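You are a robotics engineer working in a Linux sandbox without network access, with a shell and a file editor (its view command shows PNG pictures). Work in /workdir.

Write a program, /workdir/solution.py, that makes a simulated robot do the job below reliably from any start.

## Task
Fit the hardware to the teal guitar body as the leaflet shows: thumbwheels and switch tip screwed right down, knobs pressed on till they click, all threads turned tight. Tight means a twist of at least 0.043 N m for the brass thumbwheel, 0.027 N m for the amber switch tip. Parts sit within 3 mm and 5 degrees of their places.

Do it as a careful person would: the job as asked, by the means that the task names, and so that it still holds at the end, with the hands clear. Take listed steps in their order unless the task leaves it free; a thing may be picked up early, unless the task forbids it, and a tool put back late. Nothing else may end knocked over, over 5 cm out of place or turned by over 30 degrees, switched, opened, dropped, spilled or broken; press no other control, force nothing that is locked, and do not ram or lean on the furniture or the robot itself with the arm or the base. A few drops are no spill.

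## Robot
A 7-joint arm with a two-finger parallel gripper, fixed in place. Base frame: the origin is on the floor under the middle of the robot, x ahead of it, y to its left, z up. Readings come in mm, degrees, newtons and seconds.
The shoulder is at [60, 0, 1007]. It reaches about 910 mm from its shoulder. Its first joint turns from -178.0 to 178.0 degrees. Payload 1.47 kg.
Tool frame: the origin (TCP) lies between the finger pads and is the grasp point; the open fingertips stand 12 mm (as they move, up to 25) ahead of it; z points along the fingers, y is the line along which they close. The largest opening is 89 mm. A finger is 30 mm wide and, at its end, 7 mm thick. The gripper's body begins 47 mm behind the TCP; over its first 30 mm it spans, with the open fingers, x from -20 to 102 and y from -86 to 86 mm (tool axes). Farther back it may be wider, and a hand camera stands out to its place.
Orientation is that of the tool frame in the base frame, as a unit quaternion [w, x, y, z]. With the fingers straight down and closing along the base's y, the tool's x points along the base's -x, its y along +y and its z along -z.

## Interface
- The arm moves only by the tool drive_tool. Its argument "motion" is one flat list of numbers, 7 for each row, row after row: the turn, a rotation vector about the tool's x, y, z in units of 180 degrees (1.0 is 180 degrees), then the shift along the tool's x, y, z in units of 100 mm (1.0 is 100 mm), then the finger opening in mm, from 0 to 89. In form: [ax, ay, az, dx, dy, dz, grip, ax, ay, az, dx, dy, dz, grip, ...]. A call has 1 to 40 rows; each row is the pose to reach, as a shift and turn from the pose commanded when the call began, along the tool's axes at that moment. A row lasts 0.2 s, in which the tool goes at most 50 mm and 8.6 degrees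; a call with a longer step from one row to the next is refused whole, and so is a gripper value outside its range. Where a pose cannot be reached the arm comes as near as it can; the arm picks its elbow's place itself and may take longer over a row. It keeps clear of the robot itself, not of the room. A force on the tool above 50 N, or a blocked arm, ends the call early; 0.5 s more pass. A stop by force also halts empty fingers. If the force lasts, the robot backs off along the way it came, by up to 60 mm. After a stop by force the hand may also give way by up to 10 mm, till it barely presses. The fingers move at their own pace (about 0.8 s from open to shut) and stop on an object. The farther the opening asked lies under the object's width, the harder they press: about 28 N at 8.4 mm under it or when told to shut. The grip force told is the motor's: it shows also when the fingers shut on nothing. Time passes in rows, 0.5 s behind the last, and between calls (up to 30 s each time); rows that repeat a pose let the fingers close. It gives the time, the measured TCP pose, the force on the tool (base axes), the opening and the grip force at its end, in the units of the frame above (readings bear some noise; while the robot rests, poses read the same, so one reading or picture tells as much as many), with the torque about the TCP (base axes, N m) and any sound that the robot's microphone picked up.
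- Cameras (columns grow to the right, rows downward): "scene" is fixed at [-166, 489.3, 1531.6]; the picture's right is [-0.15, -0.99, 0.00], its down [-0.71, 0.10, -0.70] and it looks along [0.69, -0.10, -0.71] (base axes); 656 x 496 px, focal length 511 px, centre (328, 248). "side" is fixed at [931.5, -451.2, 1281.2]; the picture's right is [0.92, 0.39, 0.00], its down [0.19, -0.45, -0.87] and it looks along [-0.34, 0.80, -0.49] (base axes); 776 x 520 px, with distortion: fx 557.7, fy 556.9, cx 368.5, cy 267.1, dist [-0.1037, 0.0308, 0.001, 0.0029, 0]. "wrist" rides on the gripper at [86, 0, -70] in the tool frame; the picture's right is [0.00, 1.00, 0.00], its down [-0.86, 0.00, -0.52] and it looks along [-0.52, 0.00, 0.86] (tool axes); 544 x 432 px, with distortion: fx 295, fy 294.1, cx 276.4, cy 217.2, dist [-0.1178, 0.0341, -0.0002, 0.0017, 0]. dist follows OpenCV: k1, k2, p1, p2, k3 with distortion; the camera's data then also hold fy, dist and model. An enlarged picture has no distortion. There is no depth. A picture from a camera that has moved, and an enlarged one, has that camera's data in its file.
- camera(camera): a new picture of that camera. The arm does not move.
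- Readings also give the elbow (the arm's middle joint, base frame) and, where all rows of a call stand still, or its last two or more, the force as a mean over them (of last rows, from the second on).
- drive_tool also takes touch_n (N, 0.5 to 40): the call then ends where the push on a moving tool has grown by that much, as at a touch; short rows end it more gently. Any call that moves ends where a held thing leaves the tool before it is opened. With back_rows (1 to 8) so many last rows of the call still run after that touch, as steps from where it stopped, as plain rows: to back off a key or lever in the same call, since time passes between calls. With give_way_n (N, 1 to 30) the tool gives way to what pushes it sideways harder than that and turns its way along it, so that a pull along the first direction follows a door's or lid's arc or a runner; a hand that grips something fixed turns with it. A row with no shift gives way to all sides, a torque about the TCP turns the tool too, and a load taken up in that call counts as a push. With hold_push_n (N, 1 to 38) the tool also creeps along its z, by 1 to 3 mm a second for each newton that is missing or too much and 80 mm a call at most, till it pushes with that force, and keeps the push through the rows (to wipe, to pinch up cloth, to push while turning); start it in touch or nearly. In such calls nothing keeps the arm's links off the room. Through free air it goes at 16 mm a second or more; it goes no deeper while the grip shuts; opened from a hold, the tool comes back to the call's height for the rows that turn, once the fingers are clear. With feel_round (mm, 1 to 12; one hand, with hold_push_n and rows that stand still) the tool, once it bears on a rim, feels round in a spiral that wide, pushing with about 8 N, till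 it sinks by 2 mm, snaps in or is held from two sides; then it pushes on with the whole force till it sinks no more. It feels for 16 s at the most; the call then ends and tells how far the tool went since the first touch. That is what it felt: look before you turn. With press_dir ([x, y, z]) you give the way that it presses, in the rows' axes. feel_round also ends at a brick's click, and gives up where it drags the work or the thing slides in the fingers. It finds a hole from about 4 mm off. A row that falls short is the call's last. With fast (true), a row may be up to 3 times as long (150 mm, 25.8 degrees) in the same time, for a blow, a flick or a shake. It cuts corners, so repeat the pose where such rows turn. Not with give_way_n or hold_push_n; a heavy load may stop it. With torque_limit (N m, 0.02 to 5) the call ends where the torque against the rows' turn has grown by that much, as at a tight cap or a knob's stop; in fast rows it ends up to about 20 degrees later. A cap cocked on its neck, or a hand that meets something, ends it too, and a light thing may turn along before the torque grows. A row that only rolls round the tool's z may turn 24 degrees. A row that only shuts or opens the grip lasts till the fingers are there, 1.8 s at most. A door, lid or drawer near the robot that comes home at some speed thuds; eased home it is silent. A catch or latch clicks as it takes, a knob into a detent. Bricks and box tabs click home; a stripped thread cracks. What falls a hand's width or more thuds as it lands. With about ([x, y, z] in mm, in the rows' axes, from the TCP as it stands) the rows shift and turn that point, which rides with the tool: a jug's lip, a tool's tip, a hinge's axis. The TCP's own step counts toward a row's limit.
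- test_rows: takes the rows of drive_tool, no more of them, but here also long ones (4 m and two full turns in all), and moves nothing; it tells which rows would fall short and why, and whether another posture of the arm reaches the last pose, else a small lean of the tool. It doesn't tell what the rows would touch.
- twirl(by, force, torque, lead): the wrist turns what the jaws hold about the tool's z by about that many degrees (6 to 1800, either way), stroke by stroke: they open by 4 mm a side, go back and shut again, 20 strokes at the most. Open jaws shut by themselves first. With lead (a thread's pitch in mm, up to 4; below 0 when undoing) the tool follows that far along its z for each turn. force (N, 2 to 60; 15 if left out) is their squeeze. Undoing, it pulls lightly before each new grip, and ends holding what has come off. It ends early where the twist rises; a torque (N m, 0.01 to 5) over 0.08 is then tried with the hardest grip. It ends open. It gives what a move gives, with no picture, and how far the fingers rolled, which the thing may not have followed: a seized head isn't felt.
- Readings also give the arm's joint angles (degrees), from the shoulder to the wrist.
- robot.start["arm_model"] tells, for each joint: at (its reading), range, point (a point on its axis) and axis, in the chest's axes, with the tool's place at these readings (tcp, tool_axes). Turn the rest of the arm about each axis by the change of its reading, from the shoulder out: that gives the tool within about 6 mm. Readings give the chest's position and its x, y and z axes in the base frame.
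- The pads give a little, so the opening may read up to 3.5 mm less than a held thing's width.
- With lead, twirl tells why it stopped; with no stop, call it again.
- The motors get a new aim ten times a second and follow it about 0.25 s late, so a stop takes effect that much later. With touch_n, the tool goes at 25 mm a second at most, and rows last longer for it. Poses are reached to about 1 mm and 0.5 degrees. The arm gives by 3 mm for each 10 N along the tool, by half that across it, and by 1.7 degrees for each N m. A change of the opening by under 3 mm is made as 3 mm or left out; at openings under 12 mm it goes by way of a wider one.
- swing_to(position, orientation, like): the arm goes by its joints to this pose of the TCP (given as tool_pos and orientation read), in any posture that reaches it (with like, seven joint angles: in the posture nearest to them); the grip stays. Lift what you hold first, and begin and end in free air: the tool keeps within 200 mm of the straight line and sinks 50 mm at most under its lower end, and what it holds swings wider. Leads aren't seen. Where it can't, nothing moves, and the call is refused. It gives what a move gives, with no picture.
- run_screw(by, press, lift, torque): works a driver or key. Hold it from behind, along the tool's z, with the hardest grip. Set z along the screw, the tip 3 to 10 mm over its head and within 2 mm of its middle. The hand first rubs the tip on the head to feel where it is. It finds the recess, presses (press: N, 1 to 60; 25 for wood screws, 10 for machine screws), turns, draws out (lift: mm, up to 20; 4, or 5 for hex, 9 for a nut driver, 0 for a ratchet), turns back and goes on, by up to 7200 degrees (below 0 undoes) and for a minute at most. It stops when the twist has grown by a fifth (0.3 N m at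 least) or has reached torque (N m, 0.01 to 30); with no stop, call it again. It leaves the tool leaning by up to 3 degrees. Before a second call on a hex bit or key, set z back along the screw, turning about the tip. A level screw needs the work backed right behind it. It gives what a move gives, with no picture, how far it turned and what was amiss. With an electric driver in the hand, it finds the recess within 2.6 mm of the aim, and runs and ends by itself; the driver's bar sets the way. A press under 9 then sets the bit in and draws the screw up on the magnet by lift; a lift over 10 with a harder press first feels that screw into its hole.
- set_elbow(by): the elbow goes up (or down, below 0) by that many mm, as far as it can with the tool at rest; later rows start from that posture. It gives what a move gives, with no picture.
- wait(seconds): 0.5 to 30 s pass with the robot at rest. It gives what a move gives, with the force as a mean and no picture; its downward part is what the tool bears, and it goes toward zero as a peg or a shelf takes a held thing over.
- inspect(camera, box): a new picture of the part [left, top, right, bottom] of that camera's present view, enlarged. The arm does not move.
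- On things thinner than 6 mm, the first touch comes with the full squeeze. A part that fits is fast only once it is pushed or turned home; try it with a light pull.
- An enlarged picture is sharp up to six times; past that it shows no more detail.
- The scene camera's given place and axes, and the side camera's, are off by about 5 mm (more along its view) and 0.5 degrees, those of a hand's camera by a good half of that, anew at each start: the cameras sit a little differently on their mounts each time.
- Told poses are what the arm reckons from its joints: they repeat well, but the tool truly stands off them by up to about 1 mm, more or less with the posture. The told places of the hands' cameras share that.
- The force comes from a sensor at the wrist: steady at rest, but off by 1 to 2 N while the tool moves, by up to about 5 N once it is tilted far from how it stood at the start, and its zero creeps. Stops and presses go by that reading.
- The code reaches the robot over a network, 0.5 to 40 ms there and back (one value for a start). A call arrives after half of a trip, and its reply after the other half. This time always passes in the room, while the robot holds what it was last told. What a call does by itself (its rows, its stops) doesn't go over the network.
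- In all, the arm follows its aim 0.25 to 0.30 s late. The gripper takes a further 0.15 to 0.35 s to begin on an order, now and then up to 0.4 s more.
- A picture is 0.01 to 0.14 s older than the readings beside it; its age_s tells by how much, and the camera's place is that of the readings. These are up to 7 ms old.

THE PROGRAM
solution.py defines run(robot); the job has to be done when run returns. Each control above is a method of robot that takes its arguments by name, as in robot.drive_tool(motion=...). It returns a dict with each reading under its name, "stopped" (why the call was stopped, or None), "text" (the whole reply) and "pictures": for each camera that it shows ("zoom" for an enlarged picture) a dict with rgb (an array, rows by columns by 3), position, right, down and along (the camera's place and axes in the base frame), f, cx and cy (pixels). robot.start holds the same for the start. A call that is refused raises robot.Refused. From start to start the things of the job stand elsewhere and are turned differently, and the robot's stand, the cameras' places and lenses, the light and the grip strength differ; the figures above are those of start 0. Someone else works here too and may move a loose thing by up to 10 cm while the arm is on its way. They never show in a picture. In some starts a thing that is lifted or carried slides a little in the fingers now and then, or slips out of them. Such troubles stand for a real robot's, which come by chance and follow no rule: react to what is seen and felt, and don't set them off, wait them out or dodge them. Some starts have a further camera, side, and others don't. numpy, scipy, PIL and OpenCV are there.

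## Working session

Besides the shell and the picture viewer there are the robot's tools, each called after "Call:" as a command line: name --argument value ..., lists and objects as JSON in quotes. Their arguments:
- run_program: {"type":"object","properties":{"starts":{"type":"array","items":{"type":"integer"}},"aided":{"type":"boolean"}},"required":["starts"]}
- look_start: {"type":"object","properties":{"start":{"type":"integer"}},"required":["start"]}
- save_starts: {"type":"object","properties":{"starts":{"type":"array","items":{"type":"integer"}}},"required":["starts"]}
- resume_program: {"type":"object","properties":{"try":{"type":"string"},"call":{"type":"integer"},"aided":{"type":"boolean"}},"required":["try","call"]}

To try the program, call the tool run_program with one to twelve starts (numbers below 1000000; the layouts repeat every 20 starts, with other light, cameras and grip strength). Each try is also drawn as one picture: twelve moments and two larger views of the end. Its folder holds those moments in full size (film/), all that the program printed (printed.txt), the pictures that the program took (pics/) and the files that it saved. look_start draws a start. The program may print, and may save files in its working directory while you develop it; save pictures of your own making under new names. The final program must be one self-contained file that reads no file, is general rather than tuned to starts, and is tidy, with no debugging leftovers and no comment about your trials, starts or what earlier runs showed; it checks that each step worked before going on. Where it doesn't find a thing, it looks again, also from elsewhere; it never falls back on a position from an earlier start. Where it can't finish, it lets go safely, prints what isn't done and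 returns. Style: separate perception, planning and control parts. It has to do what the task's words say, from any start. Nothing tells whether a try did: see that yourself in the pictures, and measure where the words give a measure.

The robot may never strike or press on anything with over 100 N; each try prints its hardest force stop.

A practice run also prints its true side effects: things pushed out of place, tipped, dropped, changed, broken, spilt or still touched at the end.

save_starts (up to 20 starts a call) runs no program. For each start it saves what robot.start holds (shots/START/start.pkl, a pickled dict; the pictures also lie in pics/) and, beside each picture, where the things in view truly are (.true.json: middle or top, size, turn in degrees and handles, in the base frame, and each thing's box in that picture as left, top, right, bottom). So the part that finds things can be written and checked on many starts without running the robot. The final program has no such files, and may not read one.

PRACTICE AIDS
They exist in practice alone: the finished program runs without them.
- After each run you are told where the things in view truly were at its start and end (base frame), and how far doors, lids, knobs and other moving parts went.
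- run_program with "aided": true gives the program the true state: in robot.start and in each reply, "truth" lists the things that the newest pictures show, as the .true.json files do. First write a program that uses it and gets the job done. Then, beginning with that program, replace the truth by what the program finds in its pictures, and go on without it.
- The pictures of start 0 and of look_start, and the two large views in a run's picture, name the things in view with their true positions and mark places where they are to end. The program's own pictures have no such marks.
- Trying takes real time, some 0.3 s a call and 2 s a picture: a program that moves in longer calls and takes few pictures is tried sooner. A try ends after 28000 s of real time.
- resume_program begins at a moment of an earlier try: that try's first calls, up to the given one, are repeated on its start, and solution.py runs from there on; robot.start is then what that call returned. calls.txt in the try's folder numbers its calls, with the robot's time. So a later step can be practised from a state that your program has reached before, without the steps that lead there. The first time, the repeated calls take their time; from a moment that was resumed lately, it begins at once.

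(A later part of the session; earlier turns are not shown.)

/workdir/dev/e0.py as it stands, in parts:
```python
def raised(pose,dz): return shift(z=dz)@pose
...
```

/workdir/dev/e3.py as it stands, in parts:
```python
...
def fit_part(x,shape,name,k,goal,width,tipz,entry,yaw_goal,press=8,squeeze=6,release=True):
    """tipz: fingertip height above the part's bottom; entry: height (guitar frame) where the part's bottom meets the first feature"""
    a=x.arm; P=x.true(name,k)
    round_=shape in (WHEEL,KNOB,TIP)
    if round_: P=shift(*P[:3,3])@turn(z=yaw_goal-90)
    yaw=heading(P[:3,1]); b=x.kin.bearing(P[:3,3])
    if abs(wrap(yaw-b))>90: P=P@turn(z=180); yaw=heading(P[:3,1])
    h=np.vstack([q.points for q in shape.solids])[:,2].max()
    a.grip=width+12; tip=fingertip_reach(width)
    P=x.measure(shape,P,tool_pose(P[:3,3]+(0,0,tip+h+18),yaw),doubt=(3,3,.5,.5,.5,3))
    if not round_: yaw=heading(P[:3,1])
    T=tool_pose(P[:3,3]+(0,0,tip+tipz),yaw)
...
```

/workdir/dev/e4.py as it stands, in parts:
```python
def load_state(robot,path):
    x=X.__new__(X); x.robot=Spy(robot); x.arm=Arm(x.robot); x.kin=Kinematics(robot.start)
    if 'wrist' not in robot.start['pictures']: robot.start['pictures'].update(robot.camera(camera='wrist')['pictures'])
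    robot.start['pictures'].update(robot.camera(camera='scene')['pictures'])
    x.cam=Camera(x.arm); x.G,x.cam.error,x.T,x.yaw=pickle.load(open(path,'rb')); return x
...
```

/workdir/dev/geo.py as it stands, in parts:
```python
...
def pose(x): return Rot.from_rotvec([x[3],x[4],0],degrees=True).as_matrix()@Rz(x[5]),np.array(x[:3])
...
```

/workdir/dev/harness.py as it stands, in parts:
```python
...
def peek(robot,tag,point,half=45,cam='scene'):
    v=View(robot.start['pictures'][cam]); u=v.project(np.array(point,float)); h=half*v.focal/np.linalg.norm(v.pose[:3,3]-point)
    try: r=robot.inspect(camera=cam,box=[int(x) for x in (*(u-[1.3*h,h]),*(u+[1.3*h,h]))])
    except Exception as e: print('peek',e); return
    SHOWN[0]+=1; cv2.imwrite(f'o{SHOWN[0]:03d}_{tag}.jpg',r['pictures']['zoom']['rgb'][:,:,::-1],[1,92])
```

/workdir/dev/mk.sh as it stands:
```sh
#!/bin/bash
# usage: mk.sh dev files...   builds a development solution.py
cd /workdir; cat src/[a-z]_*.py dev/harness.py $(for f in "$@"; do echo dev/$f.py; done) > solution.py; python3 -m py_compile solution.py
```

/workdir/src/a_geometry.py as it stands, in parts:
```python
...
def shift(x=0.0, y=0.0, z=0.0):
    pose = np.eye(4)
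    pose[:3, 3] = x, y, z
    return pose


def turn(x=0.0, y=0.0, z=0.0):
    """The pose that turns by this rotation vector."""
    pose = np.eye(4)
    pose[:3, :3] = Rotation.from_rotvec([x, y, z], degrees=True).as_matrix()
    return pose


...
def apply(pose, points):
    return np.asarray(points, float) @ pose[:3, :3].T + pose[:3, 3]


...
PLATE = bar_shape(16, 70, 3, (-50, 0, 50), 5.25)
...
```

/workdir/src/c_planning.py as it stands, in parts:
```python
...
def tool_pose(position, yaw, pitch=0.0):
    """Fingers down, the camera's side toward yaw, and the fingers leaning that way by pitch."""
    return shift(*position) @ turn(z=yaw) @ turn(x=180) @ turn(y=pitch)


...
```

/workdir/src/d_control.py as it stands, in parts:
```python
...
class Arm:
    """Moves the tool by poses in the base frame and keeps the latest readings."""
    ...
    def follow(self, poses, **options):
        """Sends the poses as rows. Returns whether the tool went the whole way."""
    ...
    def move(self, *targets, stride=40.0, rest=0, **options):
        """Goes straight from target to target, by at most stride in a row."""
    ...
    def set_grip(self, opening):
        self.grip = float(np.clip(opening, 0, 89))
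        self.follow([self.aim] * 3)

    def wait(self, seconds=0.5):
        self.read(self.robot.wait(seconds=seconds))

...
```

```bash
cd /workdir; cat runs/009_start4/printed.txt | sed 's/; the commanded.*//' | cut -c1-200 | grep -v "^depth.*\["
```

```text
   [1] drive 3r g13.6 t169.2 p[312.1,-32.9,827.6] F[0.6,-0.2,0.0] T[0.05,0.01,0.0] w19.4/21.7 q[-11,-30,4,170,3,40,-12]  
   [2] drive 3r g13.6 t170.3 p[312.1,-32.9,826.5] F[0.4,-0.3,-0.1] T[0.07,0.0,0.0] w19.4/21.7 q[-11,-30,4,170,3,40,-11]  
   [3] drive 3r g13.6 t171.5 p[312.1,-32.7,825.7] F[0.1,-0.2,0.0] T[0.05,-0.01,0.01] w19.4/22.1 q[-11,-29,4,170,3,40,-11]  
   [4] drive 3r g13.6 t172.6 p[312.1,-32.7,825.8] F[0.2,-0.3,0.0] T[0.05,0.01,0.01] w19.4/21.8 q[-11,-29,4,170,3,40,-11]  
   [5] drive 3r g13.6 t173.8 p[312.1,-32.7,824.4] F[0.3,-0.3,0.1] T[0.05,0.01,0.02] w19.4/21.2 q[-11,-29,4,170,3,39,-11]  
   [6] drive 3r g13.6 t174.9 p[312.0,-32.6,823.5] F[0.3,-0.1,0.0] T[0.02,-0.01,0.01] w19.4/21.5 q[-11,-29,4,170,3,39,-11]  
   [7] drive 3r g13.6 t176.1 p[312.0,-32.5,822.4] F[0.2,-0.1,0.1] T[0.03,-0.01,0.01] w19.4/21.9 q[-11,-29,4,170,3,39,-11]  
   [8] drive 3r g13.6 t177.2 p[312.0,-32.5,821.4] F[0.2,-0.3,0.0] T[0.06,-0.01,0.01] w19.4/21.6 q[-11,-28,4,170,3,38,-11]  
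   [9] drive 3r g13.6 t178.4 p[312.1,-32.5,820.2] F[0.2,-0.5,-0.1] T[0.07,-0.02,0.0] w19.4/22.0 q[-11,-28,4,170,3,38,-11]  
   [10] drive 3r g13.6 t179.5 p[312.1,-32.4,819.3] F[0.2,-0.5,-0.2] T[0.06,0.0,0.01] w19.4/21.7 q[-11,-28,4,170,3,38,-11]  
   [11] drive 3r g13.6 t180.7 p[311.9,-32.4,818.5] F[0.1,-0.5,0.4] T[0.06,-0.02,0.0] w19.4/21.9 q[-11,-28,4,170,3,38,-11]  
   [12] drive 3r g13.6 t181.8 p[312.2,-32.4,818.5] F[-0.1,-0.4,2.4] T[0.05,0.0,0.0] w19.4/21.7 q[-11,-28,4,170,3,38,-11]  
   [13] drive 3r g13.6 t183.0 p[312.3,-32.7,818.4] F[-0.1,0.6,4.7] T[0.09,-0.02,0.0] w19.4/22.0 q[-11,-28,4,170,3,38,-12]  
   [14] drive 3r g13.6 t184.1 p[312.4,-32.6,818.4] F[-0.3,-0.6,6.6] T[0.06,-0.02,0.0] w19.4/21.7 q[-11,-28,4,170,3,37,-11]  
   [15] drive 3r g13.6 t185.3 p[312.7,-32.7,818.4] F[-2.5,1.9,10.2] T[0.13,0.05,0.0] w19.4/21.7 q[-11,-28,4,170,3,38,-12]  
   [16] drive 3r g13.6 t186.4 p[312.7,-32.6,818.4] F[-2.9,-0.3,12.3] T[0.07,0.06,0.0] w19.4/21.9 q[-11,-28,4,170,3,37,-11]  
   [17] drive 3r g13.6 t187.6 p[312.8,-32.5,818.3] F[-4.4,-0.4,15.0] T[0.06,0.03,0.01] w19.4/21.8 q[-11,-28,4,170,3,37,-11]  
   [18] drive 3r g13.6 t188.7 p[313.1,-32.5,817.1] F[-5.1,2.4,16.3] T[0.1,0.05,0.02] w19.4/21.8 q[-11,-27,4,170,3,37,-12]  
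   [19] drive 3r g13.6 t189.9 p[313.3,-32.5,816.6] F[-4.4,-0.4,16.7] T[0.06,0.06,0.01] w19.4/22.0 q[-11,-27,4,170,3,37,-11]  
   [20] drive 3r g13.6 t191.0 p[313.5,-32.6,815.4] F[-2.7,1.2,15.2] T[0.11,0.03,0.0] w19.4/21.2 q[-11,-27,4,170,3,36,-11]  
   [21] drive 3r g13.6 t192.2 p[313.6,-32.7,815.3] F[-3.2,1.4,16.7] T[0.07,0.05,0.01] w19.4/22.2 q[-11,-27,4,170,3,36,-11]  
   [22] drive 3r g13.6 t193.3 p[314.0,-32.5,814.0] F[-3.4,1.7,16.9] T[0.06,0.04,0.0] w19.4/21.8 q[-11,-27,4,171,3,36,-11]  
   [23] drive 3r g13.6 t194.5 p[314.2,-32.6,813.2] F[-3.3,1.6,16.9] T[0.09,0.07,0.0] w19.4/21.1 q[-11,-26,4,171,3,36,-11]  
   [24] drive 3r g13.6 t195.6 p[314.3,-32.5,811.8] F[-3.1,1.4,16.8] T[0.11,0.07,0.0] w19.4/22.0 q[-11,-26,4,171,3,35,-11]  
   [26] drive 1r g13.6 t196.4 p[314.3,-32.6,811.9] F[-2.9,1.8,10.9] T[0.12,0.07,0.0] w19.4/21.6 q[-11,-26,4,171,3,35,-12]  
   [27] drive 3r g30.0 t198.8 p[314.0,-32.5,812.1] F[0.1,-0.3,0.2] T[0.05,0.0,0.01] w29.5/0.0 q[-11,-26,4,171,3,35,-11]  
   [28] drive 2r g30.0 t199.8 p[312.9,-32.8,847.9] F[-0.2,-0.7,-0.3] T[0.12,-0.06,0.0] w29.5/0.1 q[-10,-34,4,168,3,45,-12]  
   [30] drive 10r g24.0 t202.3 p[389.5,160.1,810.1] F[0.1,-0.4,0.0] T[0.06,-0.01,0.0] w23.8/0.1 q[0,-3,26,150,2,33,22]  
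measure [389.11 158.63 748.45   0.17  -0.2  -89.13] [ 1.37  0.07  0.45  0.24 -0.02 -1.13] 0.75 99
   [32] drive 2r g24.0 t203.4 p[389.7,158.8,795.6] F[0.1,-0.4,0.1] T[0.04,-0.01,0.01] w23.8/0.1 q[0,0,26,150,0,30,24]  
   [33] drive 2r g24.0 touch_n=4 t204.8 p[389.5,159.2,778.3] F[0.0,-0.4,0.0] T[0.06,-0.02,0.01] w23.8/0.0 q[0,3,25,150,-4,27,26]  
   [34] drive 2r g24.0 t205.8 p[389.5,159.1,778.2] F[0.0,-0.4,0.1] T[0.05,-0.01,0.0] w23.8/0.0 q[0,3,25,150,-2,27,26]  
   [35] drive 2r g24.0 t206.7 p[389.1,157.6,778.0] F[0.0,-0.4,-0.1] T[0.05,-0.01,0.0] w23.8/0.0 q[0,3,25,151,-3,27,26]  
tip H [ 0.06 -1.15 29.55]
   [36] drive 3r g6.0 t208.5 p[389.1,157.6,778.0] F[0.0,-0.5,0.0] T[0.07,0.0,0.01] w12.2/17.2 q[0,3,25,151,-3,27,26]  
   [37] wait seconds=0.5 t209.5 p[389.1,157.6,778.0] F[0.0,-0.5,0.0] T[0.07,0.0,0.0] w12.2/17.8 q[0,3,25,151,-3,27,26]  
   [38] drive 4r g6.0 t210.8 p[388.8,157.7,789.8] F[-0.2,-0.3,0.1] T[0.04,-0.04,0.0] w12.2/17.0 q[0,1,26,150,-1,29,24]  
   [39] drive 13r g6.0 t214.0 p[313.9,-84.2,841.3] F[0.2,-0.4,0.1] T[0.04,0.02,0.01] w12.2/17.5 q[-16,-29,-2,167,-2,42,-19]  
inhand [ 0.6   0.81 29.15] [1.94 0.59 0.4  1.73 0.77 0.1 ] 0.94 66
guitar [ 0.24 -0.73  0.03 -0.    0.    0.01] 0.82 57
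T [313.23 -82.76 828.92]
   [42] drive 2r g6.0 t215.1 p[313.5,-82.2,830.7] F[0.2,-0.4,0.0] T[0.06,0.0,0.01] w12.2/17.3 q[-16,-28,-2,168,-2,40,-19]  
   [43] drive 2r g6.0 t216.1 p[313.5,-82.3,830.7] F[0.2,-0.4,0.0] T[0.05,0.01,0.01] w12.2/17.0 q[-16,-28,-2,168,-2,40,-18]  
   [44] drive 2r g6.0 t217.0 p[312.9,-83.8,830.5] F[0.1,-0.5,0.0] T[0.06,0.01,0.02] w12.2/17.2 q[-16,-27,-3,167,-2,40,-19]  
   [45] drive 2r g6.0 t218.0 p[313.3,-82.3,831.7] F[0.1,-0.4,0.0] T[0.04,0.01,0.0] w12.2/17.1 q[-16,-28,-2,168,-2,40,-18]  
   [46] wait seconds=0.5 t219.0 p[313.3,-82.3,831.6] F[0.0,-0.4,0.0] T[0.04,0.0,0.0] w12.2/17.1 q[-16,-28,-2,168,-2,40,-18]  
   [47] drive 9r g6.0 touch_n=3 t220.7 p[313.9,-82.7,822.4] F[0.5,-0.5,0.2] T[0.01,-0.01,0.01] w12.2/17.4 q[-16,-26,-2,168,-2,37,-18] ["stopped in row 6: the force on the tool changed by as much as wa
   [48] wait seconds=0.5 t221.7 p[313.9,-82.7,822.4] F[0.1,-0.4,0.3] T[0.05,-0.04,0.0] w12.2/17.3 q[-16,-26,-2,168,-2,37,-18]  
tip bottom at [ -29.95 -104.35   11.49]
   [50] drive 3r g20.0 t223.3 p[313.9,-82.7,822.4] F[0.0,-0.4,0.2] T[0.05,-0.01,0.01] w19.4/0.0 q[-16,-26,-2,168,-2,37,-18]  
   [51] drive 6r g20.0 t225.0 p[313.5,-83.0,822.7] F[0.3,-0.4,0.0] T[0.04,0.01,0.0] w19.4/0.0 q[6,-28,-28,168,-20,39,-126]  
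   [52] drive 3r g6.0 t227.1 p[313.9,-82.8,822.3] F[3.0,1.8,0.0] T[0.08,-0.03,0.0] w11.9/28.2 q[6,-28,-28,168,-20,39,-126]  
   [53] drive 8r g6.0 hold_push_n=3 torque_limit=0.05 t229.3 p[314.2,-82.9,822.0] F[1.1,2.5,4.3] T[0.18,0.01,0.0] w11.9/28.0 q[-15,-26,-4,168,-2,37,-18]  
   [54] drive 8r g6.0 hold_push_n=3 torque_limit=0.05 t231.8 p[313.9,-82.9,821.8] F[1.8,0.5,4.3] T[0.01,-0.06,0.0] w11.9/28.1 q[-35,-27,20,168,15,38,90]  
   [55] wait seconds=0.5 t232.8 p[313.9,-82.9,821.7] F[2.0,0.8,4.1] T[-0.02,-0.05,0.0] w11.9/27.6 q[-35,-27,20,168,15,38,90]  
depth -0.6999999999999318
   [56] drive 3r g20.0 t234.8 p[313.9,-82.8,821.7] F[0.0,-0.2,0.1] T[0.03,-0.01,0.01] w20.2/0.0 q[-35,-27,20,168,15,38,90]  
   [57] drive 12r g20.0 t237.7 p[313.6,-82.6,820.5] F[-0.1,-0.2,0.1] T[0.02,-0.03,0.0] w20.2/0.0 q[7,-28,-30,168,-22,39,-125]  
   [58] drive 3r g6.0 t239.8 p[313.8,-82.6,820.6] F[2.5,2.0,0.1] T[0.08,-0.05,0.01] w12.2/28.2 q[7,-28,-30,168,-22,39,-125]  
   [59] drive 8r g6.0 hold_push_n=3 torque_limit=0.05 t242.4 p[313.9,-82.8,820.2] F[2.2,2.1,2.5] T[0.15,-0.01,0.0] w12.2/28.1 q[-13,-25,-6,168,-4,36,-18]  
   [60] drive 8r g6.0 hold_push_n=3 torque_limit=0.05 t244.9 p[313.8,-82.8,820.0] F[0.7,-2.7,2.8] T[-0.05,-0.07,0.01] w12.2/27.9 q[-33,-26,18,168,13,37,91]  
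   [61] wait seconds=0.5 t245.9 p[313.8,-82.8,820.0] F[0.7,-2.6,2.7] T[-0.06,-0.05,0.0] w12.2/27.3 q[-33,-26,18,168,13,37,91]  
depth -2.3999999999999773
   [62] drive 3r g20.0 t247.5 p[313.4,-82.6,818.3] F[0.1,-0.4,0.1] T[0.05,0.0,0.0] w20.5/0.0 q[-33,-26,18,168,14,37,90]  
   [63] drive 12r g20.0 t250.4 p[313.4,-82.9,818.8] F[0.0,-0.4,0.1] T[0.04,-0.01,0.0] w20.5/0.0 q[8,-28,-31,168,-23,39,-124]  
   [64] drive 3r g6.0 t252.2 p[313.9,-82.7,818.9] F[2.0,0.7,0.3] T[0.05,-0.06,0.0] w12.2/18.4 q[8,-28,-31,168,-23,39,-124]  
   [65] drive 8r g6.0 hold_push_n=3 torque_limit=0.05 t254.7 p[313.7,-82.6,818.7] F[1.3,-1.0,0.4] T[0.06,-0.05,0.0] w12.2/18.2 q[-12,-25,-7,168,-5,36,-17]  
   [66] drive 8r g6.0 hold_push_n=3 torque_limit=0.05 t257.7 p[313.9,-82.5,818.4] F[1.6,1.8,2.7] T[0.12,-0.05,0.01] w12.2/18.5 q[-32,-26,17,168,12,37,92]  
   [67] wait seconds=0.5 t258.7 p[313.9,-82.5,818.4] F[1.7,1.9,2.7] T[0.1,-0.04,0.01] w12.2/18.9 q[-32,-26,17,168,12,37,92]  
depth -4.0
   [68] drive 3r g20.0 t260.2 p[313.1,-82.6,817.7] F[-0.1,-0.5,0.1] T[0.06,-0.02,0.0] w19.4/0.0 q[-32,-26,17,168,12,37,91]  
   [69] drive 12r g20.0 t263.2 p[313.3,-82.2,817.2] F[-0.4,-0.7,-0.2] T[0.09,-0.06,0.02] w19.4/0.1 q[9,-28,-32,168,-23,39,-124]  
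   [70] drive 3r g6.0 t264.7 p[313.6,-82.4,817.8] F[0.1,-0.7,0.1] T[0.09,-0.02,0.0] w11.9/23.7 q[9,-28,-32,168,-23,39,-124]  
   [71] drive 8r g6.0 hold_push_n=3 torque_limit=0.05 t267.0 p[314.2,-83.0,817.6] F[3.0,-0.6,1.1] T[0.05,-0.08,0.03] w11.9/23.3 q[-11,-25,-8,168,-5,36,-16]  
   [72] drive 8r g6.0 hold_push_n=3 torque_limit=0.05 t269.1 p[313.7,-83.1,817.4] F[0.4,-3.0,2.6] T[0.0,-0.03,0.0] w11.9/22.4 q[-32,-25,16,168,12,36,92]  
   [73] wait seconds=0.5 t270.1 p[313.7,-83.1,817.4] F[0.9,-2.6,2.6] T[0.0,-0.04,0.01] w11.9/23.2 q[-32,-25,16,168,12,36,92]  
depth -5.0
   [74] drive 3r g20.0 t271.7 p[313.3,-82.4,816.3] F[-0.1,-0.2,0.0] T[0.02,-0.02,-0.01] w20.2/0.1 q[-32,-25,16,168,12,36,92]  
   [75] drive 12r g20.0 t274.6 p[313.7,-83.2,816.2] F[0.1,-0.6,0.2] T[0.07,0.0,0.0] w20.2/0.1 q[10,-28,-33,168,-24,38,-124]  
   [76] drive 3r g6.0 t276.9 p[313.8,-82.9,816.3] F[0.0,-0.3,0.0] T[0.02,-0.05,-0.01] w12.2/28.1 q[10,-28,-33,168,-24,38,-123]  
   [77] drive 8r g6.0 hold_push_n=3 torque_limit=0.05 t280.1 p[314.0,-82.9,816.0] F[0.1,-1.1,0.3] T[0.04,-0.04,-0.03] w12.2/27.4 q[-11,-24,-9,169,-6,36,-16] ['stopped in row 8: the torque grew by the 
   [78] wait seconds=0.5 t281.1 p[314.0,-82.9,816.0] F[0.2,-0.6,0.0] T[0.03,-0.03,-0.05] w12.2/28.1 q[-11,-24,-9,169,-6,36,-16]  
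depth -6.399999999999977
   [80] drive 3r g6.0 t282.3 p[314.0,-82.9,816.0] F[-0.1,-0.3,0.1] T[0.04,-0.05,0.04] w12.2/27.7 q[-12,-24,-8,169,-6,36,-13]  
   [81] drive 3r g6.0 t283.5 p[314.0,-82.9,816.0] F[-0.1,-0.5,0.1] T[0.03,-0.04,0.04] w12.2/27.9 q[-12,-24,-7,169,-5,36,-9]  
   [82] drive 3r g6.0 t284.6 p[314.0,-82.9,816.0] F[0.2,-0.6,0.2] T[0.01,0.0,0.02] w11.9/27.6 q[-13,-24,-6,169,-5,36,-5]  
   [83] drive 3r g6.0 t285.8 p[314.0,-82.9,816.0] F[0.1,-0.2,0.1] T[0.06,0.01,0.07] w11.9/28.0 q[-14,-24,-5,168,-4,36,-2]  
   [84] drive 3r g6.0 t286.9 p[314.0,-82.9,816.0] F[-0.1,-0.5,0.1] T[0.09,-0.04,0.03] w11.9/27.2 q[-14,-24,-5,169,-4,35,2]  
   [85] drive 3r g6.0 t288.1 p[314.0,-82.9,816.0] F[-0.1,-0.4,0.1] T[0.02,-0.02,0.11] w11.9/27.7 q[-15,-24,-4,169,-3,35,5]  
   [86] drive 3r g6.0 t289.2 p[314.0,-83.0,816.0] F[-0.2,-0.5,0.2] T[0.02,-0.02,0.18] w11.9/27.4 q[-16,-24,-3,169,-2,35,9]  
   [87] drive 3r g6.0 t290.4 p[314.0,-83.0,816.1] F[0.1,-0.7,0.1] T[0.02,-0.01,0.13] w11.9/27.8 q[-16,-24,-2,168,-2,36,12]  
   [88] drive 3r g6.0 t291.5 p[314.0,-83.0,816.1] F[-0.1,-0.2,0.3] T[0.01,0.05,0.12] w12.2/28.3 q[-17,-24,-1,168,-1,36,16]  
   [89] drive 3r g6.0 t292.7 p[314.1,-83.0,816.1] F[0.0,-0.4,0.1] T[0.04,-0.03,0.14] w12.2/27.6 q[-18,-24,-1,168,-1,36,20]  
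   [90] drive 3r g6.0 t293.8 p[314.0,-83.0,816.1] F[-0.2,-0.2,0.1] T[0.02,0.0,0.09] w12.2/28.0 q[-18,-24,0,168,0,36,23]  
   [91] drive 3r g6.0 t295.0 p[314.1,-83.0,816.1] F[0.0,-0.2,0.1] T[0.04,-0.06,0.07] w12.2/27.7 q[-19,-24,1,168,0,36,27]  
   [92] drive 3r g6.0 t296.1 p[314.0,-83.0,816.1] F[-0.4,-0.2,0.3] T[0.03,-0.04,0.08] w12.2/28.4 q[-20,-24,2,168,1,36,30]  
   [93] drive 3r g6.0 t297.2 p[314.0,-83.1,816.1] F[0.1,-0.2,0.1] T[-0.01,0.0,0.08] w11.9/28.1 q[-20,-24,3,168,2,36,34]  
   [94] drive 3r g6.0 t298.4 p[314.0,-83.0,816.0] F[-0.2,-0.1,0.2] T[0.02,-0.01,0.02] w11.9/27.8 q[-21,-24,3,168,2,36,38]  
   [95] drive 3r g6.0 t299.6 p[314.0,-83.0,816.0] F[0.2,-0.2,0.1] T[0.08,0.0,0.01] w11.9/27.9 q[-22,-24,4,168,3,36,41]  
   [96] drive 3r g6.0 t300.7 p[314.0,-83.1,816.0] F[0.1,-0.6,0.1] T[0.06,-0.02,0.09] w11.9/27.7 q[-22,-24,5,168,4,36,45]  
   [97] drive 3r g6.0 t301.9 p[314.0,-83.0,816.0] F[-0.4,0.0,0.1] T[0.02,-0.06,0.12] w11.9/27.6 q[-23,-24,6,168,4,36,48]  
   [98] drive 3r g6.0 t303.0 p[313.9,-83.0,816.0] F[-0.4,-0.2,0.0] T[0.0,-0.01,0.17] w11.9/27.7 q[-24,-24,7,169,5,36,52]  
   [99] drive 3r g6.0 t304.1 p[313.9,-83.1,816.0] F[-0.1,-0.6,0.1] T[0.02,-0.03,0.14] w11.9/28.0 q[-24,-24,7,168,5,36,55]  
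   [100] drive 3r g6.0 t305.3 p[313.9,-82.9,816.0] F[-0.2,0.1,0.2] T[0.05,-0.03,0.12] w12.2/27.9 q[-25,-24,8,169,6,36,59]  
   [101] drive 3r g6.0 t306.4 p[313.9,-82.9,816.0] F[-0.3,-0.4,0.2] T[0.02,-0.02,0.13] w12.2/28.3 q[-26,-24,9,169,6,36,63]  
   [102] drive 3r g6.0 t307.6 p[313.9,-82.9,816.0] F[-0.1,-0.3,0.0] T[0.05,-0.01,0.12] w12.2/27.8 q[-26,-24,10,169,7,36,66]  
   [103] drive 3r g6.0 t308.7 p[313.9,-82.8,816.0] F[0.2,0.0,0.2] T[0.05,0.02,0.08] w12.2/28.0 q[-27,-25,11,169,7,36,70]  
   [104] drive 3r g6.0 t309.9 p[313.9,-82.9,816.0] F[-0.2,-0.3,0.0] T[0.01,-0.04,0.07] w11.9/28.2 q[-28,-24,12,168,8,36,74]  
   [105] drive 3r g24.0 t311.4 p[314.0,-82.9,816.0] F[-0.1,-0.3,0.1] T[0.03,-0.03,0.0] w24.5/0.0 q[-28,-24,12,168,8,36,74]  
   [106] drive 1r g24.0 t312.2 p[313.8,-82.5,855.9] F[-0.1,-0.5,0.0] T[0.05,-0.04,-0.01] w24.5/0.1 q[-27,-33,11,166,8,46,74]  
```

```bash
cd /workdir; tail -8 runs/007_start4/calls.txt; tail -3 runs/009_start4/calls.txt; cat > dev/e5.py <<'E'

def run(robot):
    a=Arm(robot); a.grip=14
    def tz():
        t=[]
        for i in range(2): a.wait(); t.append(a.torque[2])
        return np.mean(t)
    a.follow([a.aim@turn(z=15*i) for i in range(1,5)]); print('start',a.joints[6],a.squeeze)
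    out=[]
    for k in range(40):
        a.follow([a.aim@turn(z=3)]); out.append(f"{3*k+3}:{a.torque[2]:.2f}/{tz():.2f}"+('!'+a.reply['text'][-80:] if 'sound' in a.reply['text'] or 'heard' in a.reply['text'] else ''))
    print('fwd',' '.join(out)); out=[]
    for k in range(30):
        a.follow([a.aim@turn(z=-3)]); out.append(f"{3*k+3}:{a.torque[2]:.2f}")
    print('back',' '.join(out)); out=[]
    a.set_grip(0); print(a.squeeze)
    for k in range(40):
        a.follow([a.aim@turn(z=4)]); out.append(f"{4*k+4}:{a.torque[2]:.2f}"+('!'+a.reply['text'][-80:] if 'sound' in a.reply['text'] or 'heard' in a.reply['text'] else ''))
    print('fwd',' '.join(out)); out=[]
    print(a.reply['text'])
E
dev/mk.sh e0 e5
```

```text
73 110.4 s drive_tool
74 113.6 s drive_tool
75 115.1 s drive_tool
76 116.5 s drive_tool
77 118.1 s drive_tool
78 119.1 s wait
79 120.6 s drive_tool
80 121.4 s drive_tool
243 309.9 s drive_tool
244 311.4 s drive_tool
245 312.2 s drive_tool
```

Call:
resume_program --try "007_start4" --call 75

```text
start 4: the program ran to its end; ended at 281 s after 192 calls; force stops 0; side effects: guitar body is still touched; thumbwheel is still touched; picture: runs/010_start4/film.png
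truly, at the start (base frame, mm): teal guitar body middle [421.0, -123.0, 773.0], turned -88.0 degrees; black bridge pickup middle [490.0, -410.0, 761.0], turned -90.0 degrees; cream pickup ring middle [370.0, -410.0, 752.0], turned -90.0 degrees; gold neck pickup middle [536.0, -487.0, 761.0], turned 63.0 degrees; cream pickup ring middle [311.0, -531.0, 750.0], turned -47.0 degrees; six-saddle bridge middle [478.0, 219.0, 755.0], turned 3.0 degrees; black tailpiece middle [524.0, 222.0, 754.0], turned 3.0 degrees; white control plate middle [332.0, 212.0, 757.0], turned -87.0 degrees; brass thumbwheel middle [432.0, 257.0, 757.0], turned -87.0 degrees; black dome knob middle [383.0, 269.0, 757.0], turned -87.0 degrees; brass thumbwheel middle [436.0, 177.0, 757.0], turned -87.0 degrees; black dome knob middle [386.0, 215.0, 757.0], turned -87.0 degrees; amber switch tip middle [389.0, 160.0, 757.0], turned -87.0 degrees; guitar hardware leaflet middle [794.0, -158.0, 873.0], turned -84.0 degrees; pickup board middle [430.0, -450.0, 744.0], turned -90.0 degrees
truly, at the end (base frame, mm): teal guitar body middle [421.0, -123.0, 773.0], turned -88.0 degrees; black bridge pickup middle [490.0, -410.0, 761.0], turned -90.0 degrees; cream pickup ring middle [370.0, -410.0, 752.0], turned -90.0 degrees; gold neck pickup middle [536.0, -487.0, 761.0], turned 63.0 degrees; cream pickup ring middle [311.0, -531.0, 750.0], turned -47.0 degrees; six-saddle bridge middle [478.0, 219.0, 755.0], turned 3.0 degrees; black tailpiece middle [524.0, 221.0, 754.0], turned 3.0 degrees; white control plate middle [332.0, 211.0, 757.0], turned -87.0 degrees; brass thumbwheel middle [432.0, 256.0, 757.0], turned -87.0 degrees; black dome knob middle [383.0, 269.0, 757.0], turned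 -87.0 degrees; brass thumbwheel middle [382.0, -58.0, 789.0], turned -77.0 degrees; black dome knob middle [386.0, 214.0, 757.0], turned -87.0 degrees; amber switch tip middle [389.0, 159.0, 757.0], turned -87.0 degrees; hardware board middle [422.0, 216.0, 750.0], turned -87.0 degrees; pickup board middle [430.0, -450.0, 744.0], turned -90.0 degrees; guitar hardware leaflet middle [794.0, -158.0, 873.0], turned -84.0 degrees
start -69.7 21.3
fwd 3:0.01/0.00 6:0.01/0.00 9:0.01/0.00 12:0.03/0.01 15:0.03/0.01 18:0.02/0.02 21:0.02/0.00 24:0.02/-0.01 27:0.04/0.03 30:0.02/0.01 33:0.02/0.01 36:0.03/0.03 39:0.05/0.01 42:0.04/0.03 45:0.05/0.04 48:0.07/0.06 51:0.06/0.01 54:0.02/0.01 57:0.00/-0.01 60:0.01/-0.06 63:0.05/0.04 66:0.07/0.05 69:0.08/0.08 72:0.11/0.11 75:0.20/0.13 78:0.17/0.18 81:0.18/0.16 84:0.18/0.17 87:0.16/0.15 90:0.13/0.10 93:0.12/0.10 96:0.11/0.08 99:0.06/0.04 102:0.06/0.04 105:0.04/0.01 108:0.02/0.01 111:0.01/-0.01 114:0.03/-0.01 117:0.12/0.10 120:0.16/0.10
back 3:-0.04 6:-0.08 9:-0.06 12:-0.07 15:-0.07 18:-0.03 21:-0.02 24:-0.03 27:-0.02 30:-0.01 33:-0.01 36:0.01 39:0.00 42:-0.02 45:-0.01 48:-0.01 51:0.00 54:0.00 57:-0.01 60:0.00 63:-0.01 66:-0.01 69:0.00 72:0.01 75:-0.01 78:-0.02 81:-0.01 84:0.00 87:0.00 90:-0.02
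27.8
fwd 4:0.00 8:0.01 12:0.00 16:0.01 20:0.02 24:0.02 28:0.00 32:0.01 36:0.01 40:0.01 44:0.01 48:0.00 52:0.02 56:0.02 60:0.00 64:0.02 68:0.02 72:0.04 76:0.06 80:0.08 84:0.09 88:0.19 92:0.35 96:0.28 100:0.26 104:0.24 108:0.18 112:0.14 116:0.11 120:0.06 124:0.02 128:0.01 132:0.15 136:0.32 140:0.30 144:0.27 148:0.24 152:0.18 156:0.16 160:0.11
time: 281.4
tool_pos: [382.0, -58.6, 807.3]
orientation: [0.0, -0.442, 0.897, -0.001]
force: [-0.1, -0.6, 0.1]
ft_torque: [0.06, -0.02, 0.11]
gripper_width: 19.4
finger_force: 27.9
joint angles: [-19.0, -9.3, 9.2, 157.5, 2.7, 31.7, 115.2]
elbow: [66.0, 7.1, 1305.1]
joints allow a turn about the tool's z of: [60.0, -300.0]
chest position: [-0.0, 0.0, 1006.9]
chest axes: [[1.0, 0.0, 0.0], [0.0, 1.0, 0.0], [0.0, 0.0, 1.0]]
```

```bash
cd /workdir; sed -i "s/    round_=shape in/    if shape is PLATE: P=P@turn(z=90)\n    round_=shape in/" dev/e3.py; cat > dev/e5.py <<'E'

def run(robot):
    x=load_state(robot,'/workdir/runs/008_start4/state.pkl'); a=x.arm; Y=x.yaw+90
    a.set_grip(0); T=tool_pose((312.3,-32.6,805.5+25+2),Y)
    a.move(raised(T,4),rest=1); a.move(raised(T,-6),stride=1,touch_n=2); a.wait(); z0=a.pose[2,3]
    for k in range(18):
        a.move(raised(a.aim,-1),rest=2)
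        if a.force[2]>40: break
    a.move(raised(a.pose,3),rest=1);a.move(raised(a.aim,-8),stride=1,touch_n=2); a.wait(); print('sank',z0-a.pose[2,3])
    peek(x.robot,'on',apply(x.G,(-80,-105,5)),40)
    a.move(raised(a.aim,30))
    fit_part(x,PLATE,'plate',0,shift(-140,80,0)@turn(z=90),32,-1,8,Y-90)
E
dev/mk.sh e0 e3 e4 e5
```

```text
(no output)
```

Call:
resume_program --try "009_start4" --call 165

```text
start 4: the program ran to its end; ended at 256 s after 52 calls; force stops 0; side effects: none; picture: runs/011_start4/film.png
truly, at the start (base frame, mm): teal guitar body middle [421.0, -123.0, 773.0], turned -88.0 degrees; black bridge pickup middle [490.0, -410.0, 761.0], turned -90.0 degrees; cream pickup ring middle [370.0, -410.0, 752.0], turned -90.0 degrees; gold neck pickup middle [536.0, -487.0, 761.0], turned 63.0 degrees; cream pickup ring middle [311.0, -531.0, 750.0], turned -47.0 degrees; six-saddle bridge middle [478.0, 219.0, 755.0], turned 3.0 degrees; black tailpiece middle [524.0, 222.0, 754.0], turned 3.0 degrees; white control plate middle [332.0, 212.0, 757.0], turned -87.0 degrees; brass thumbwheel middle [432.0, 257.0, 757.0], turned -87.0 degrees; black dome knob middle [383.0, 269.0, 757.0], turned -87.0 degrees; brass thumbwheel middle [436.0, 177.0, 757.0], turned -87.0 degrees; black dome knob middle [386.0, 215.0, 757.0], turned -87.0 degrees; amber switch tip middle [389.0, 160.0, 757.0], turned -87.0 degrees; guitar hardware leaflet middle [794.0, -158.0, 873.0], turned -84.0 degrees; pickup board middle [430.0, -450.0, 744.0], turned -90.0 degrees
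truly, at the end (base frame, mm): teal guitar body middle [421.0, -123.0, 773.0], turned -88.0 degrees; black bridge pickup middle [420.0, -110.0, 783.0], turned -88.0 degrees; cream pickup ring middle [420.0, -110.0, 786.0], turned -88.0 degrees; gold neck pickup middle [536.0, -487.0, 761.0], turned 63.0 degrees; cream pickup ring middle [310.0, -531.0, 750.0], turned -47.0 degrees; six-saddle bridge middle [478.0, 219.0, 755.0], turned 3.0 degrees; black tailpiece middle [418.0, -7.0, 791.0], turned -88.0 degrees; white control plate middle [466.0, 70.0, 783.0], turned 58.0 degrees; brass thumbwheel middle [432.0, 257.0, 757.0], turned -87.0 degrees; black dome knob middle [383.0, 270.0, 757.0], turned -87.0 degrees; brass thumbwheel middle [436.0, 177.0, 757.0], turned -87.0 degrees; black dome knob middle [313.0, -33.0, 796.0], turned -80.0 degrees; amber switch tip middle [389.0, 160.0, 757.0], turned -87.0 degrees; hardware board middle [422.0, 216.0, 750.0], turned -87.0 degrees; guitar hardware leaflet middle [794.0, -158.0, 873.0], turned -84.0 degrees
] T[0.05,-0.03,0.01] w32.0/27.1 q[25,-1,13,154,0,26,-56]  
   [36] drive 4r g26.0 t238.6 p[334.4,210.8,792.1] F[0.0,-0.2,-0.3] T[0.02,-0.01,0.0] w32.0/27.1 q[25,-3,13,154,1,29,-56]  
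   [37] drive 30r g26.0 t244.8 p[468.1,63.8,875.7] F[-0.1,-0.2,-0.1] T[0.03,-0.03,0.0] w32.0/27.3 q[120,-110,-62,129,-89,124,-175] ['out of reach, approached as far as the arm can: row 23 (row 23: joint 7 at its end (1 is at the shoulder); short by 12.0 mm and 9.0 degrees)'] 
inhand [ 1.57 -0.29 24.05] [-0.76  1.74 -0.6   0.26 -0.03 -0.29] 0.9 266
guitar [-0.46 -0.42  0.    0.   -0.    0.01] 0.57 47
T [495.78  33.65 813.62]
   [40] drive 6r g26.0 t246.4 p[467.6,64.6,874.2] F[-0.2,-0.2,0.0] T[0.02,-0.04,0.0] w32.0/27.3 q[120,-110,-62,129,-89,124,-175] ['out of reach, approached as far as the arm can: row 1 (row 1: joint 7 at its end (1 is at the shoulder); short by 15.0 mm and 6.0 degrees)'] 
   [41] drive 4r g26.0 t247.2 p[467.6,64.5,874.4] F[-0.2,-0.2,-0.1] T[0.01,-0.03,-0.01] w32.0/27.7 q[120,-110,-62,129,-89,124,-175] ['out of reach, approached as far as the arm can: row 1 (row 1: joint 7 at its end (1 is at the shoulder); short by 17.0 mm and 8.0 degrees)'] 
   [42] drive 4r g26.0 t247.9 p[467.6,64.5,874.4] F[-0.1,-0.3,0.0] T[0.02,-0.01,0.0] w32.0/27.6 q[120,-110,-62,129,-89,124,-175] ['out of reach, approached as far as the arm can: row 1 (row 1: joint 7 at its end (1 is at the shoulder); short by 17.0 mm and 8.0 degrees)'] 
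   [43] drive 4r g26.0 t248.7 p[467.6,64.5,874.4] F[-0.1,-0.2,0.0] T[0.02,-0.02,0.0] w32.0/27.0 q[120,-110,-62,129,-89,124,-175] ['out of reach, approached as far as the arm can: row 1 (row 1: joint 7 at its end (1 is at the shoulder); short by 17.0 mm and 8.0 degrees)'] 
   [44] wait seconds=0.5 t249.7 p[467.6,64.5,874.4] F[-0.1,-0.3,-0.1] T[0.03,-0.03,0.0] w32.0/26.5 q[120,-110,-62,129,-89,124,-175]  
   [45] drive 9r g26.0 touch_n=8 t252.5 p[466.5,65.8,859.2] F[0.0,-0.5,-0.1] T[0.07,-0.01,0.0] w32.0/27.4 q[122,-116,-61,130,-94,129,-175]  
   [46] wait seconds=0.5 t253.5 p[466.6,65.7,859.2] F[0.0,-0.4,-0.2] T[0.05,-0.02,0.0] w32.0/27.6 q[122,-116,-61,130,-94,129,-175]  
plate bottom at [-172.52   50.68   53.76]
   [48] drive 3r g42.0 t255.2 p[466.6,65.7,859.2] F[0.0,-0.5,0.1] T[0.05,-0.02,0.01] w41.8/0.1 q[122,-116,-61,130,-94,129,-175]  
   [49] drive 3r g42.0 t256.4 p[467.4,64.5,898.6] F[0.0,-0.4,-0.1] T[0.05,-0.03,0.0] w41.8/0.1 q[117,-100,-63,127,-82,118,-175]  
plate ends at [-140.31   78.96   -2.76    0.05   -0.05   89.9 ] 0.05714285714285714
```

```bash
cd /workdir; cat runs/011_start4/printed.txt | sed 's/; the commanded.*//; s/ q\[[^]]*\]//' | cut -c1-190
```

```text
   [1] drive 3r g0.0 t197.6 p[314.4,-32.8,812.1] F[-2.9,1.7,10.8] T[0.11,0.06,0.0] w19.4/20.9  
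   [2] drive 2r g0.0 t198.6 p[310.8,-32.8,832.4] F[0.1,-0.5,-0.1] T[0.07,0.0,0.01] w19.4/21.6  
   [3] drive 7r g0.0 touch_n=2 t200.5 p[312.7,-31.7,826.5] F[0.0,-0.5,-0.1] T[0.07,-0.01,0.0] w19.4/21.3  
   [4] wait seconds=0.5 t201.6 p[312.6,-31.7,826.5] F[0.1,-0.5,-0.2] T[0.07,0.0,0.0] w19.4/21.5  
   [5] drive 3r g0.0 t202.7 p[312.5,-31.4,825.5] F[0.0,-0.3,0.0] T[0.03,-0.02,0.01] w19.4/21.5  
   [6] drive 3r g0.0 t203.8 p[312.6,-31.4,824.6] F[0.0,-0.3,-0.1] T[0.02,-0.01,0.01] w19.4/21.0  
   [7] drive 3r g0.0 t205.0 p[312.8,-31.6,823.3] F[0.1,-0.3,-0.1] T[0.04,0.0,0.01] w19.4/21.0  
   [8] drive 3r g0.0 t206.2 p[313.1,-31.7,822.8] F[0.8,-1.0,1.2] T[0.03,-0.03,0.0] w19.4/21.9  
   [9] drive 3r g0.0 t207.3 p[313.1,-31.8,822.7] F[-0.1,-0.9,2.8] T[-0.01,0.0,0.0] w19.4/21.3  
   [10] drive 3r g0.0 t208.5 p[313.1,-32.2,820.4] F[0.1,-1.4,0.2] T[0.02,-0.05,0.0] w19.4/21.2  
   [11] drive 3r g0.0 t209.6 p[313.1,-32.1,819.7] F[0.2,-0.7,-0.2] T[0.04,-0.02,0.0] w19.4/21.2  
   [12] drive 3r g0.0 t210.8 p[313.1,-32.0,818.4] F[0.0,-0.5,-0.1] T[0.05,-0.02,0.0] w19.4/20.9  
   [13] drive 3r g0.0 t211.9 p[312.9,-32.2,817.2] F[0.1,-0.6,-0.1] T[0.05,-0.03,0.01] w19.4/21.7  
   [14] drive 3r g0.0 t213.1 p[312.8,-32.2,816.3] F[0.1,-0.7,0.0] T[0.06,-0.03,0.02] w19.4/21.2  
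   [15] drive 3r g0.0 t214.2 p[312.8,-32.1,815.2] F[0.1,-0.5,0.1] T[0.04,-0.01,0.01] w19.4/21.6  
   [16] drive 3r g0.0 t215.4 p[312.6,-32.4,814.2] F[0.2,-0.5,-0.1] T[0.04,0.0,0.01] w19.4/21.6  
   [17] drive 3r g0.0 t216.5 p[312.9,-32.3,813.0] F[0.2,-0.6,-0.1] T[0.06,0.0,0.0] w19.4/21.1  
   [18] drive 3r g0.0 t217.7 p[313.0,-32.3,812.3] F[0.3,-0.5,0.6] T[0.06,0.03,0.0] w19.4/21.4  
   [19] drive 3r g0.0 t218.8 p[313.2,-32.3,812.3] F[0.0,-0.5,2.6] T[0.08,0.04,-0.01] w19.4/21.7  
   [20] drive 3r g0.0 t220.0 p[313.5,-32.4,812.2] F[-1.5,-0.6,5.5] T[0.07,0.05,0.0] w19.4/21.6  
   [21] drive 3r g0.0 t221.1 p[313.5,-32.4,812.2] F[-2.3,-3.1,7.8] T[0.0,0.08,0.01] w19.4/22.1  
   [22] drive 3r g0.0 t222.3 p[313.5,-32.4,812.2] F[-3.6,-3.1,10.6] T[0.0,0.11,0.0] w19.4/21.5  
   [23] drive 2r g0.0 t223.2 p[313.3,-32.2,814.6] F[-0.8,-2.8,-0.9] T[0.01,-0.02,0.01] w19.4/21.1  
   [24] drive 8r g0.0 touch_n=2 t224.2 p[313.4,-32.3,814.4] F[-0.4,-0.8,0.0] T[0.04,-0.03,0.02] w19.4/21.5 ["stopped in row 2: the force on the tool changed by as much as was asked
   [25] wait seconds=0.5 t225.2 p[313.5,-32.2,814.2] F[-1.9,-2.6,0.4] T[0.01,-0.01,0.01] w19.4/21.2  
sank 12.299999999999955
   [27] drive 1r g0.0 t226.0 p[313.7,-32.0,844.3] F[0.4,-0.3,0.0] T[0.02,0.04,0.0] w19.4/21.0  
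   [28] drive 17r g44.0 t230.0 p[330.9,212.3,801.7] F[0.1,-0.3,0.1] T[0.05,-0.01,0.01] w43.6/0.0  
measure [333.88 210.45 756.46  -0.21   0.01   2.91] [ 1.8  -1.64  0.46 -0.21  0.01 -0.09] 0.93 314
   [30] drive 2r g44.0 t231.0 p[333.0,211.0,786.8] F[0.0,-0.3,0.1] T[0.03,-0.01,0.01] w43.6/0.1  
   [31] drive 2r g44.0 touch_n=4 t232.0 p[333.2,211.3,780.1] F[0.0,-0.2,0.1] T[0.03,-0.02,0.01] w43.6/0.1  
   [32] drive 2r g44.0 t233.0 p[333.5,210.5,780.0] F[0.0,-0.1,0.2] T[0.0,0.0,0.01] w43.6/0.0  
   [33] drive 2r g44.0 t233.9 p[333.4,210.6,779.9] F[-0.1,-0.2,0.2] T[0.01,-0.01,0.01] w43.6/0.0  
plate H [-0.17  0.48 23.44]
   [34] drive 3r g26.0 t236.2 p[333.4,210.5,779.9] F[-0.1,-0.2,0.3] T[0.02,-0.04,0.01] w32.0/27.4  
   [35] wait seconds=0.5 t237.2 p[333.4,210.5,779.9] F[-0.1,-0.3,0.2] T[0.05,-0.03,0.01] w32.0/27.1  
   [36] drive 4r g26.0 t238.6 p[334.4,210.8,792.1] F[0.0,-0.2,-0.3] T[0.02,-0.01,0.0] w32.0/27.1  
   [37] drive 30r g26.0 t244.8 p[468.1,63.8,875.7] F[-0.1,-0.2,-0.1] T[0.03,-0.03,0.0] w32.0/27.3 ['out of reach, approached as far as the arm can: row 23 (row 23: joint 7 at its end (1 is a
inhand [ 1.57 -0.29 24.05] [-0.76  1.74 -0.6   0.26 -0.03 -0.29] 0.9 266
guitar [-0.46 -0.42  0.    0.   -0.    0.01] 0.57 47
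T [495.78  33.65 813.62]
   [40] drive 6r g26.0 t246.4 p[467.6,64.6,874.2] F[-0.2,-0.2,0.0] T[0.02,-0.04,0.0] w32.0/27.3 ['out of reach, approached as far as the arm can: row 1 (row 1: joint 7 at its end (1 is at th
   [41] drive 4r g26.0 t247.2 p[467.6,64.5,874.4] F[-0.2,-0.2,-0.1] T[0.01,-0.03,-0.01] w32.0/27.7 ['out of reach, approached as far as the arm can: row 1 (row 1: joint 7 at its end (1 is at
   [42] drive 4r g26.0 t247.9 p[467.6,64.5,874.4] F[-0.1,-0.3,0.0] T[0.02,-0.01,0.0] w32.0/27.6 ['out of reach, approached as far as the arm can: row 1 (row 1: joint 7 at its end (1 is at th
   [43] drive 4r g26.0 t248.7 p[467.6,64.5,874.4] F[-0.1,-0.2,0.0] T[0.02,-0.02,0.0] w32.0/27.0 ['out of reach, approached as far as the arm can: row 1 (row 1: joint 7 at its end (1 is at th
   [44] wait seconds=0.5 t249.7 p[467.6,64.5,874.4] F[-0.1,-0.3,-0.1] T[0.03,-0.03,0.0] w32.0/26.5  
   [45] drive 9r g26.0 touch_n=8 t252.5 p[466.5,65.8,859.2] F[0.0,-0.5,-0.1] T[0.07,-0.01,0.0] w32.0/27.4  
   [46] wait seconds=0.5 t253.5 p[466.6,65.7,859.2] F[0.0,-0.4,-0.2] T[0.05,-0.02,0.0] w32.0/27.6  
plate bottom at [-172.52   50.68   53.76]
   [48] drive 3r g42.0 t255.2 p[466.6,65.7,859.2] F[0.0,-0.5,0.1] T[0.05,-0.02,0.01] w41.8/0.1  
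   [49] drive 3r g42.0 t256.4 p[467.4,64.5,898.6] F[0.0,-0.4,-0.1] T[0.05,-0.03,0.0] w41.8/0.1  
plate ends at [-140.31   78.96   -2.76    0.05   -0.05   89.9 ] 0.05714285714285714
```

```bash
cd /workdir; sed -n 163,170p runs/009_start4/calls.txt; sed -i '/fit_part(x,PLATE/d' dev/e5.py; dev/mk.sh e0 e3 e4 e5
```

```text
163 195.6 s drive_tool
164 195.6 s inspect
165 196.4 s drive_tool
166 198.8 s drive_tool
167 199.8 s drive_tool
168 199.8 s inspect
169 202.3 s drive_tool
170 202.4 s inspect
```

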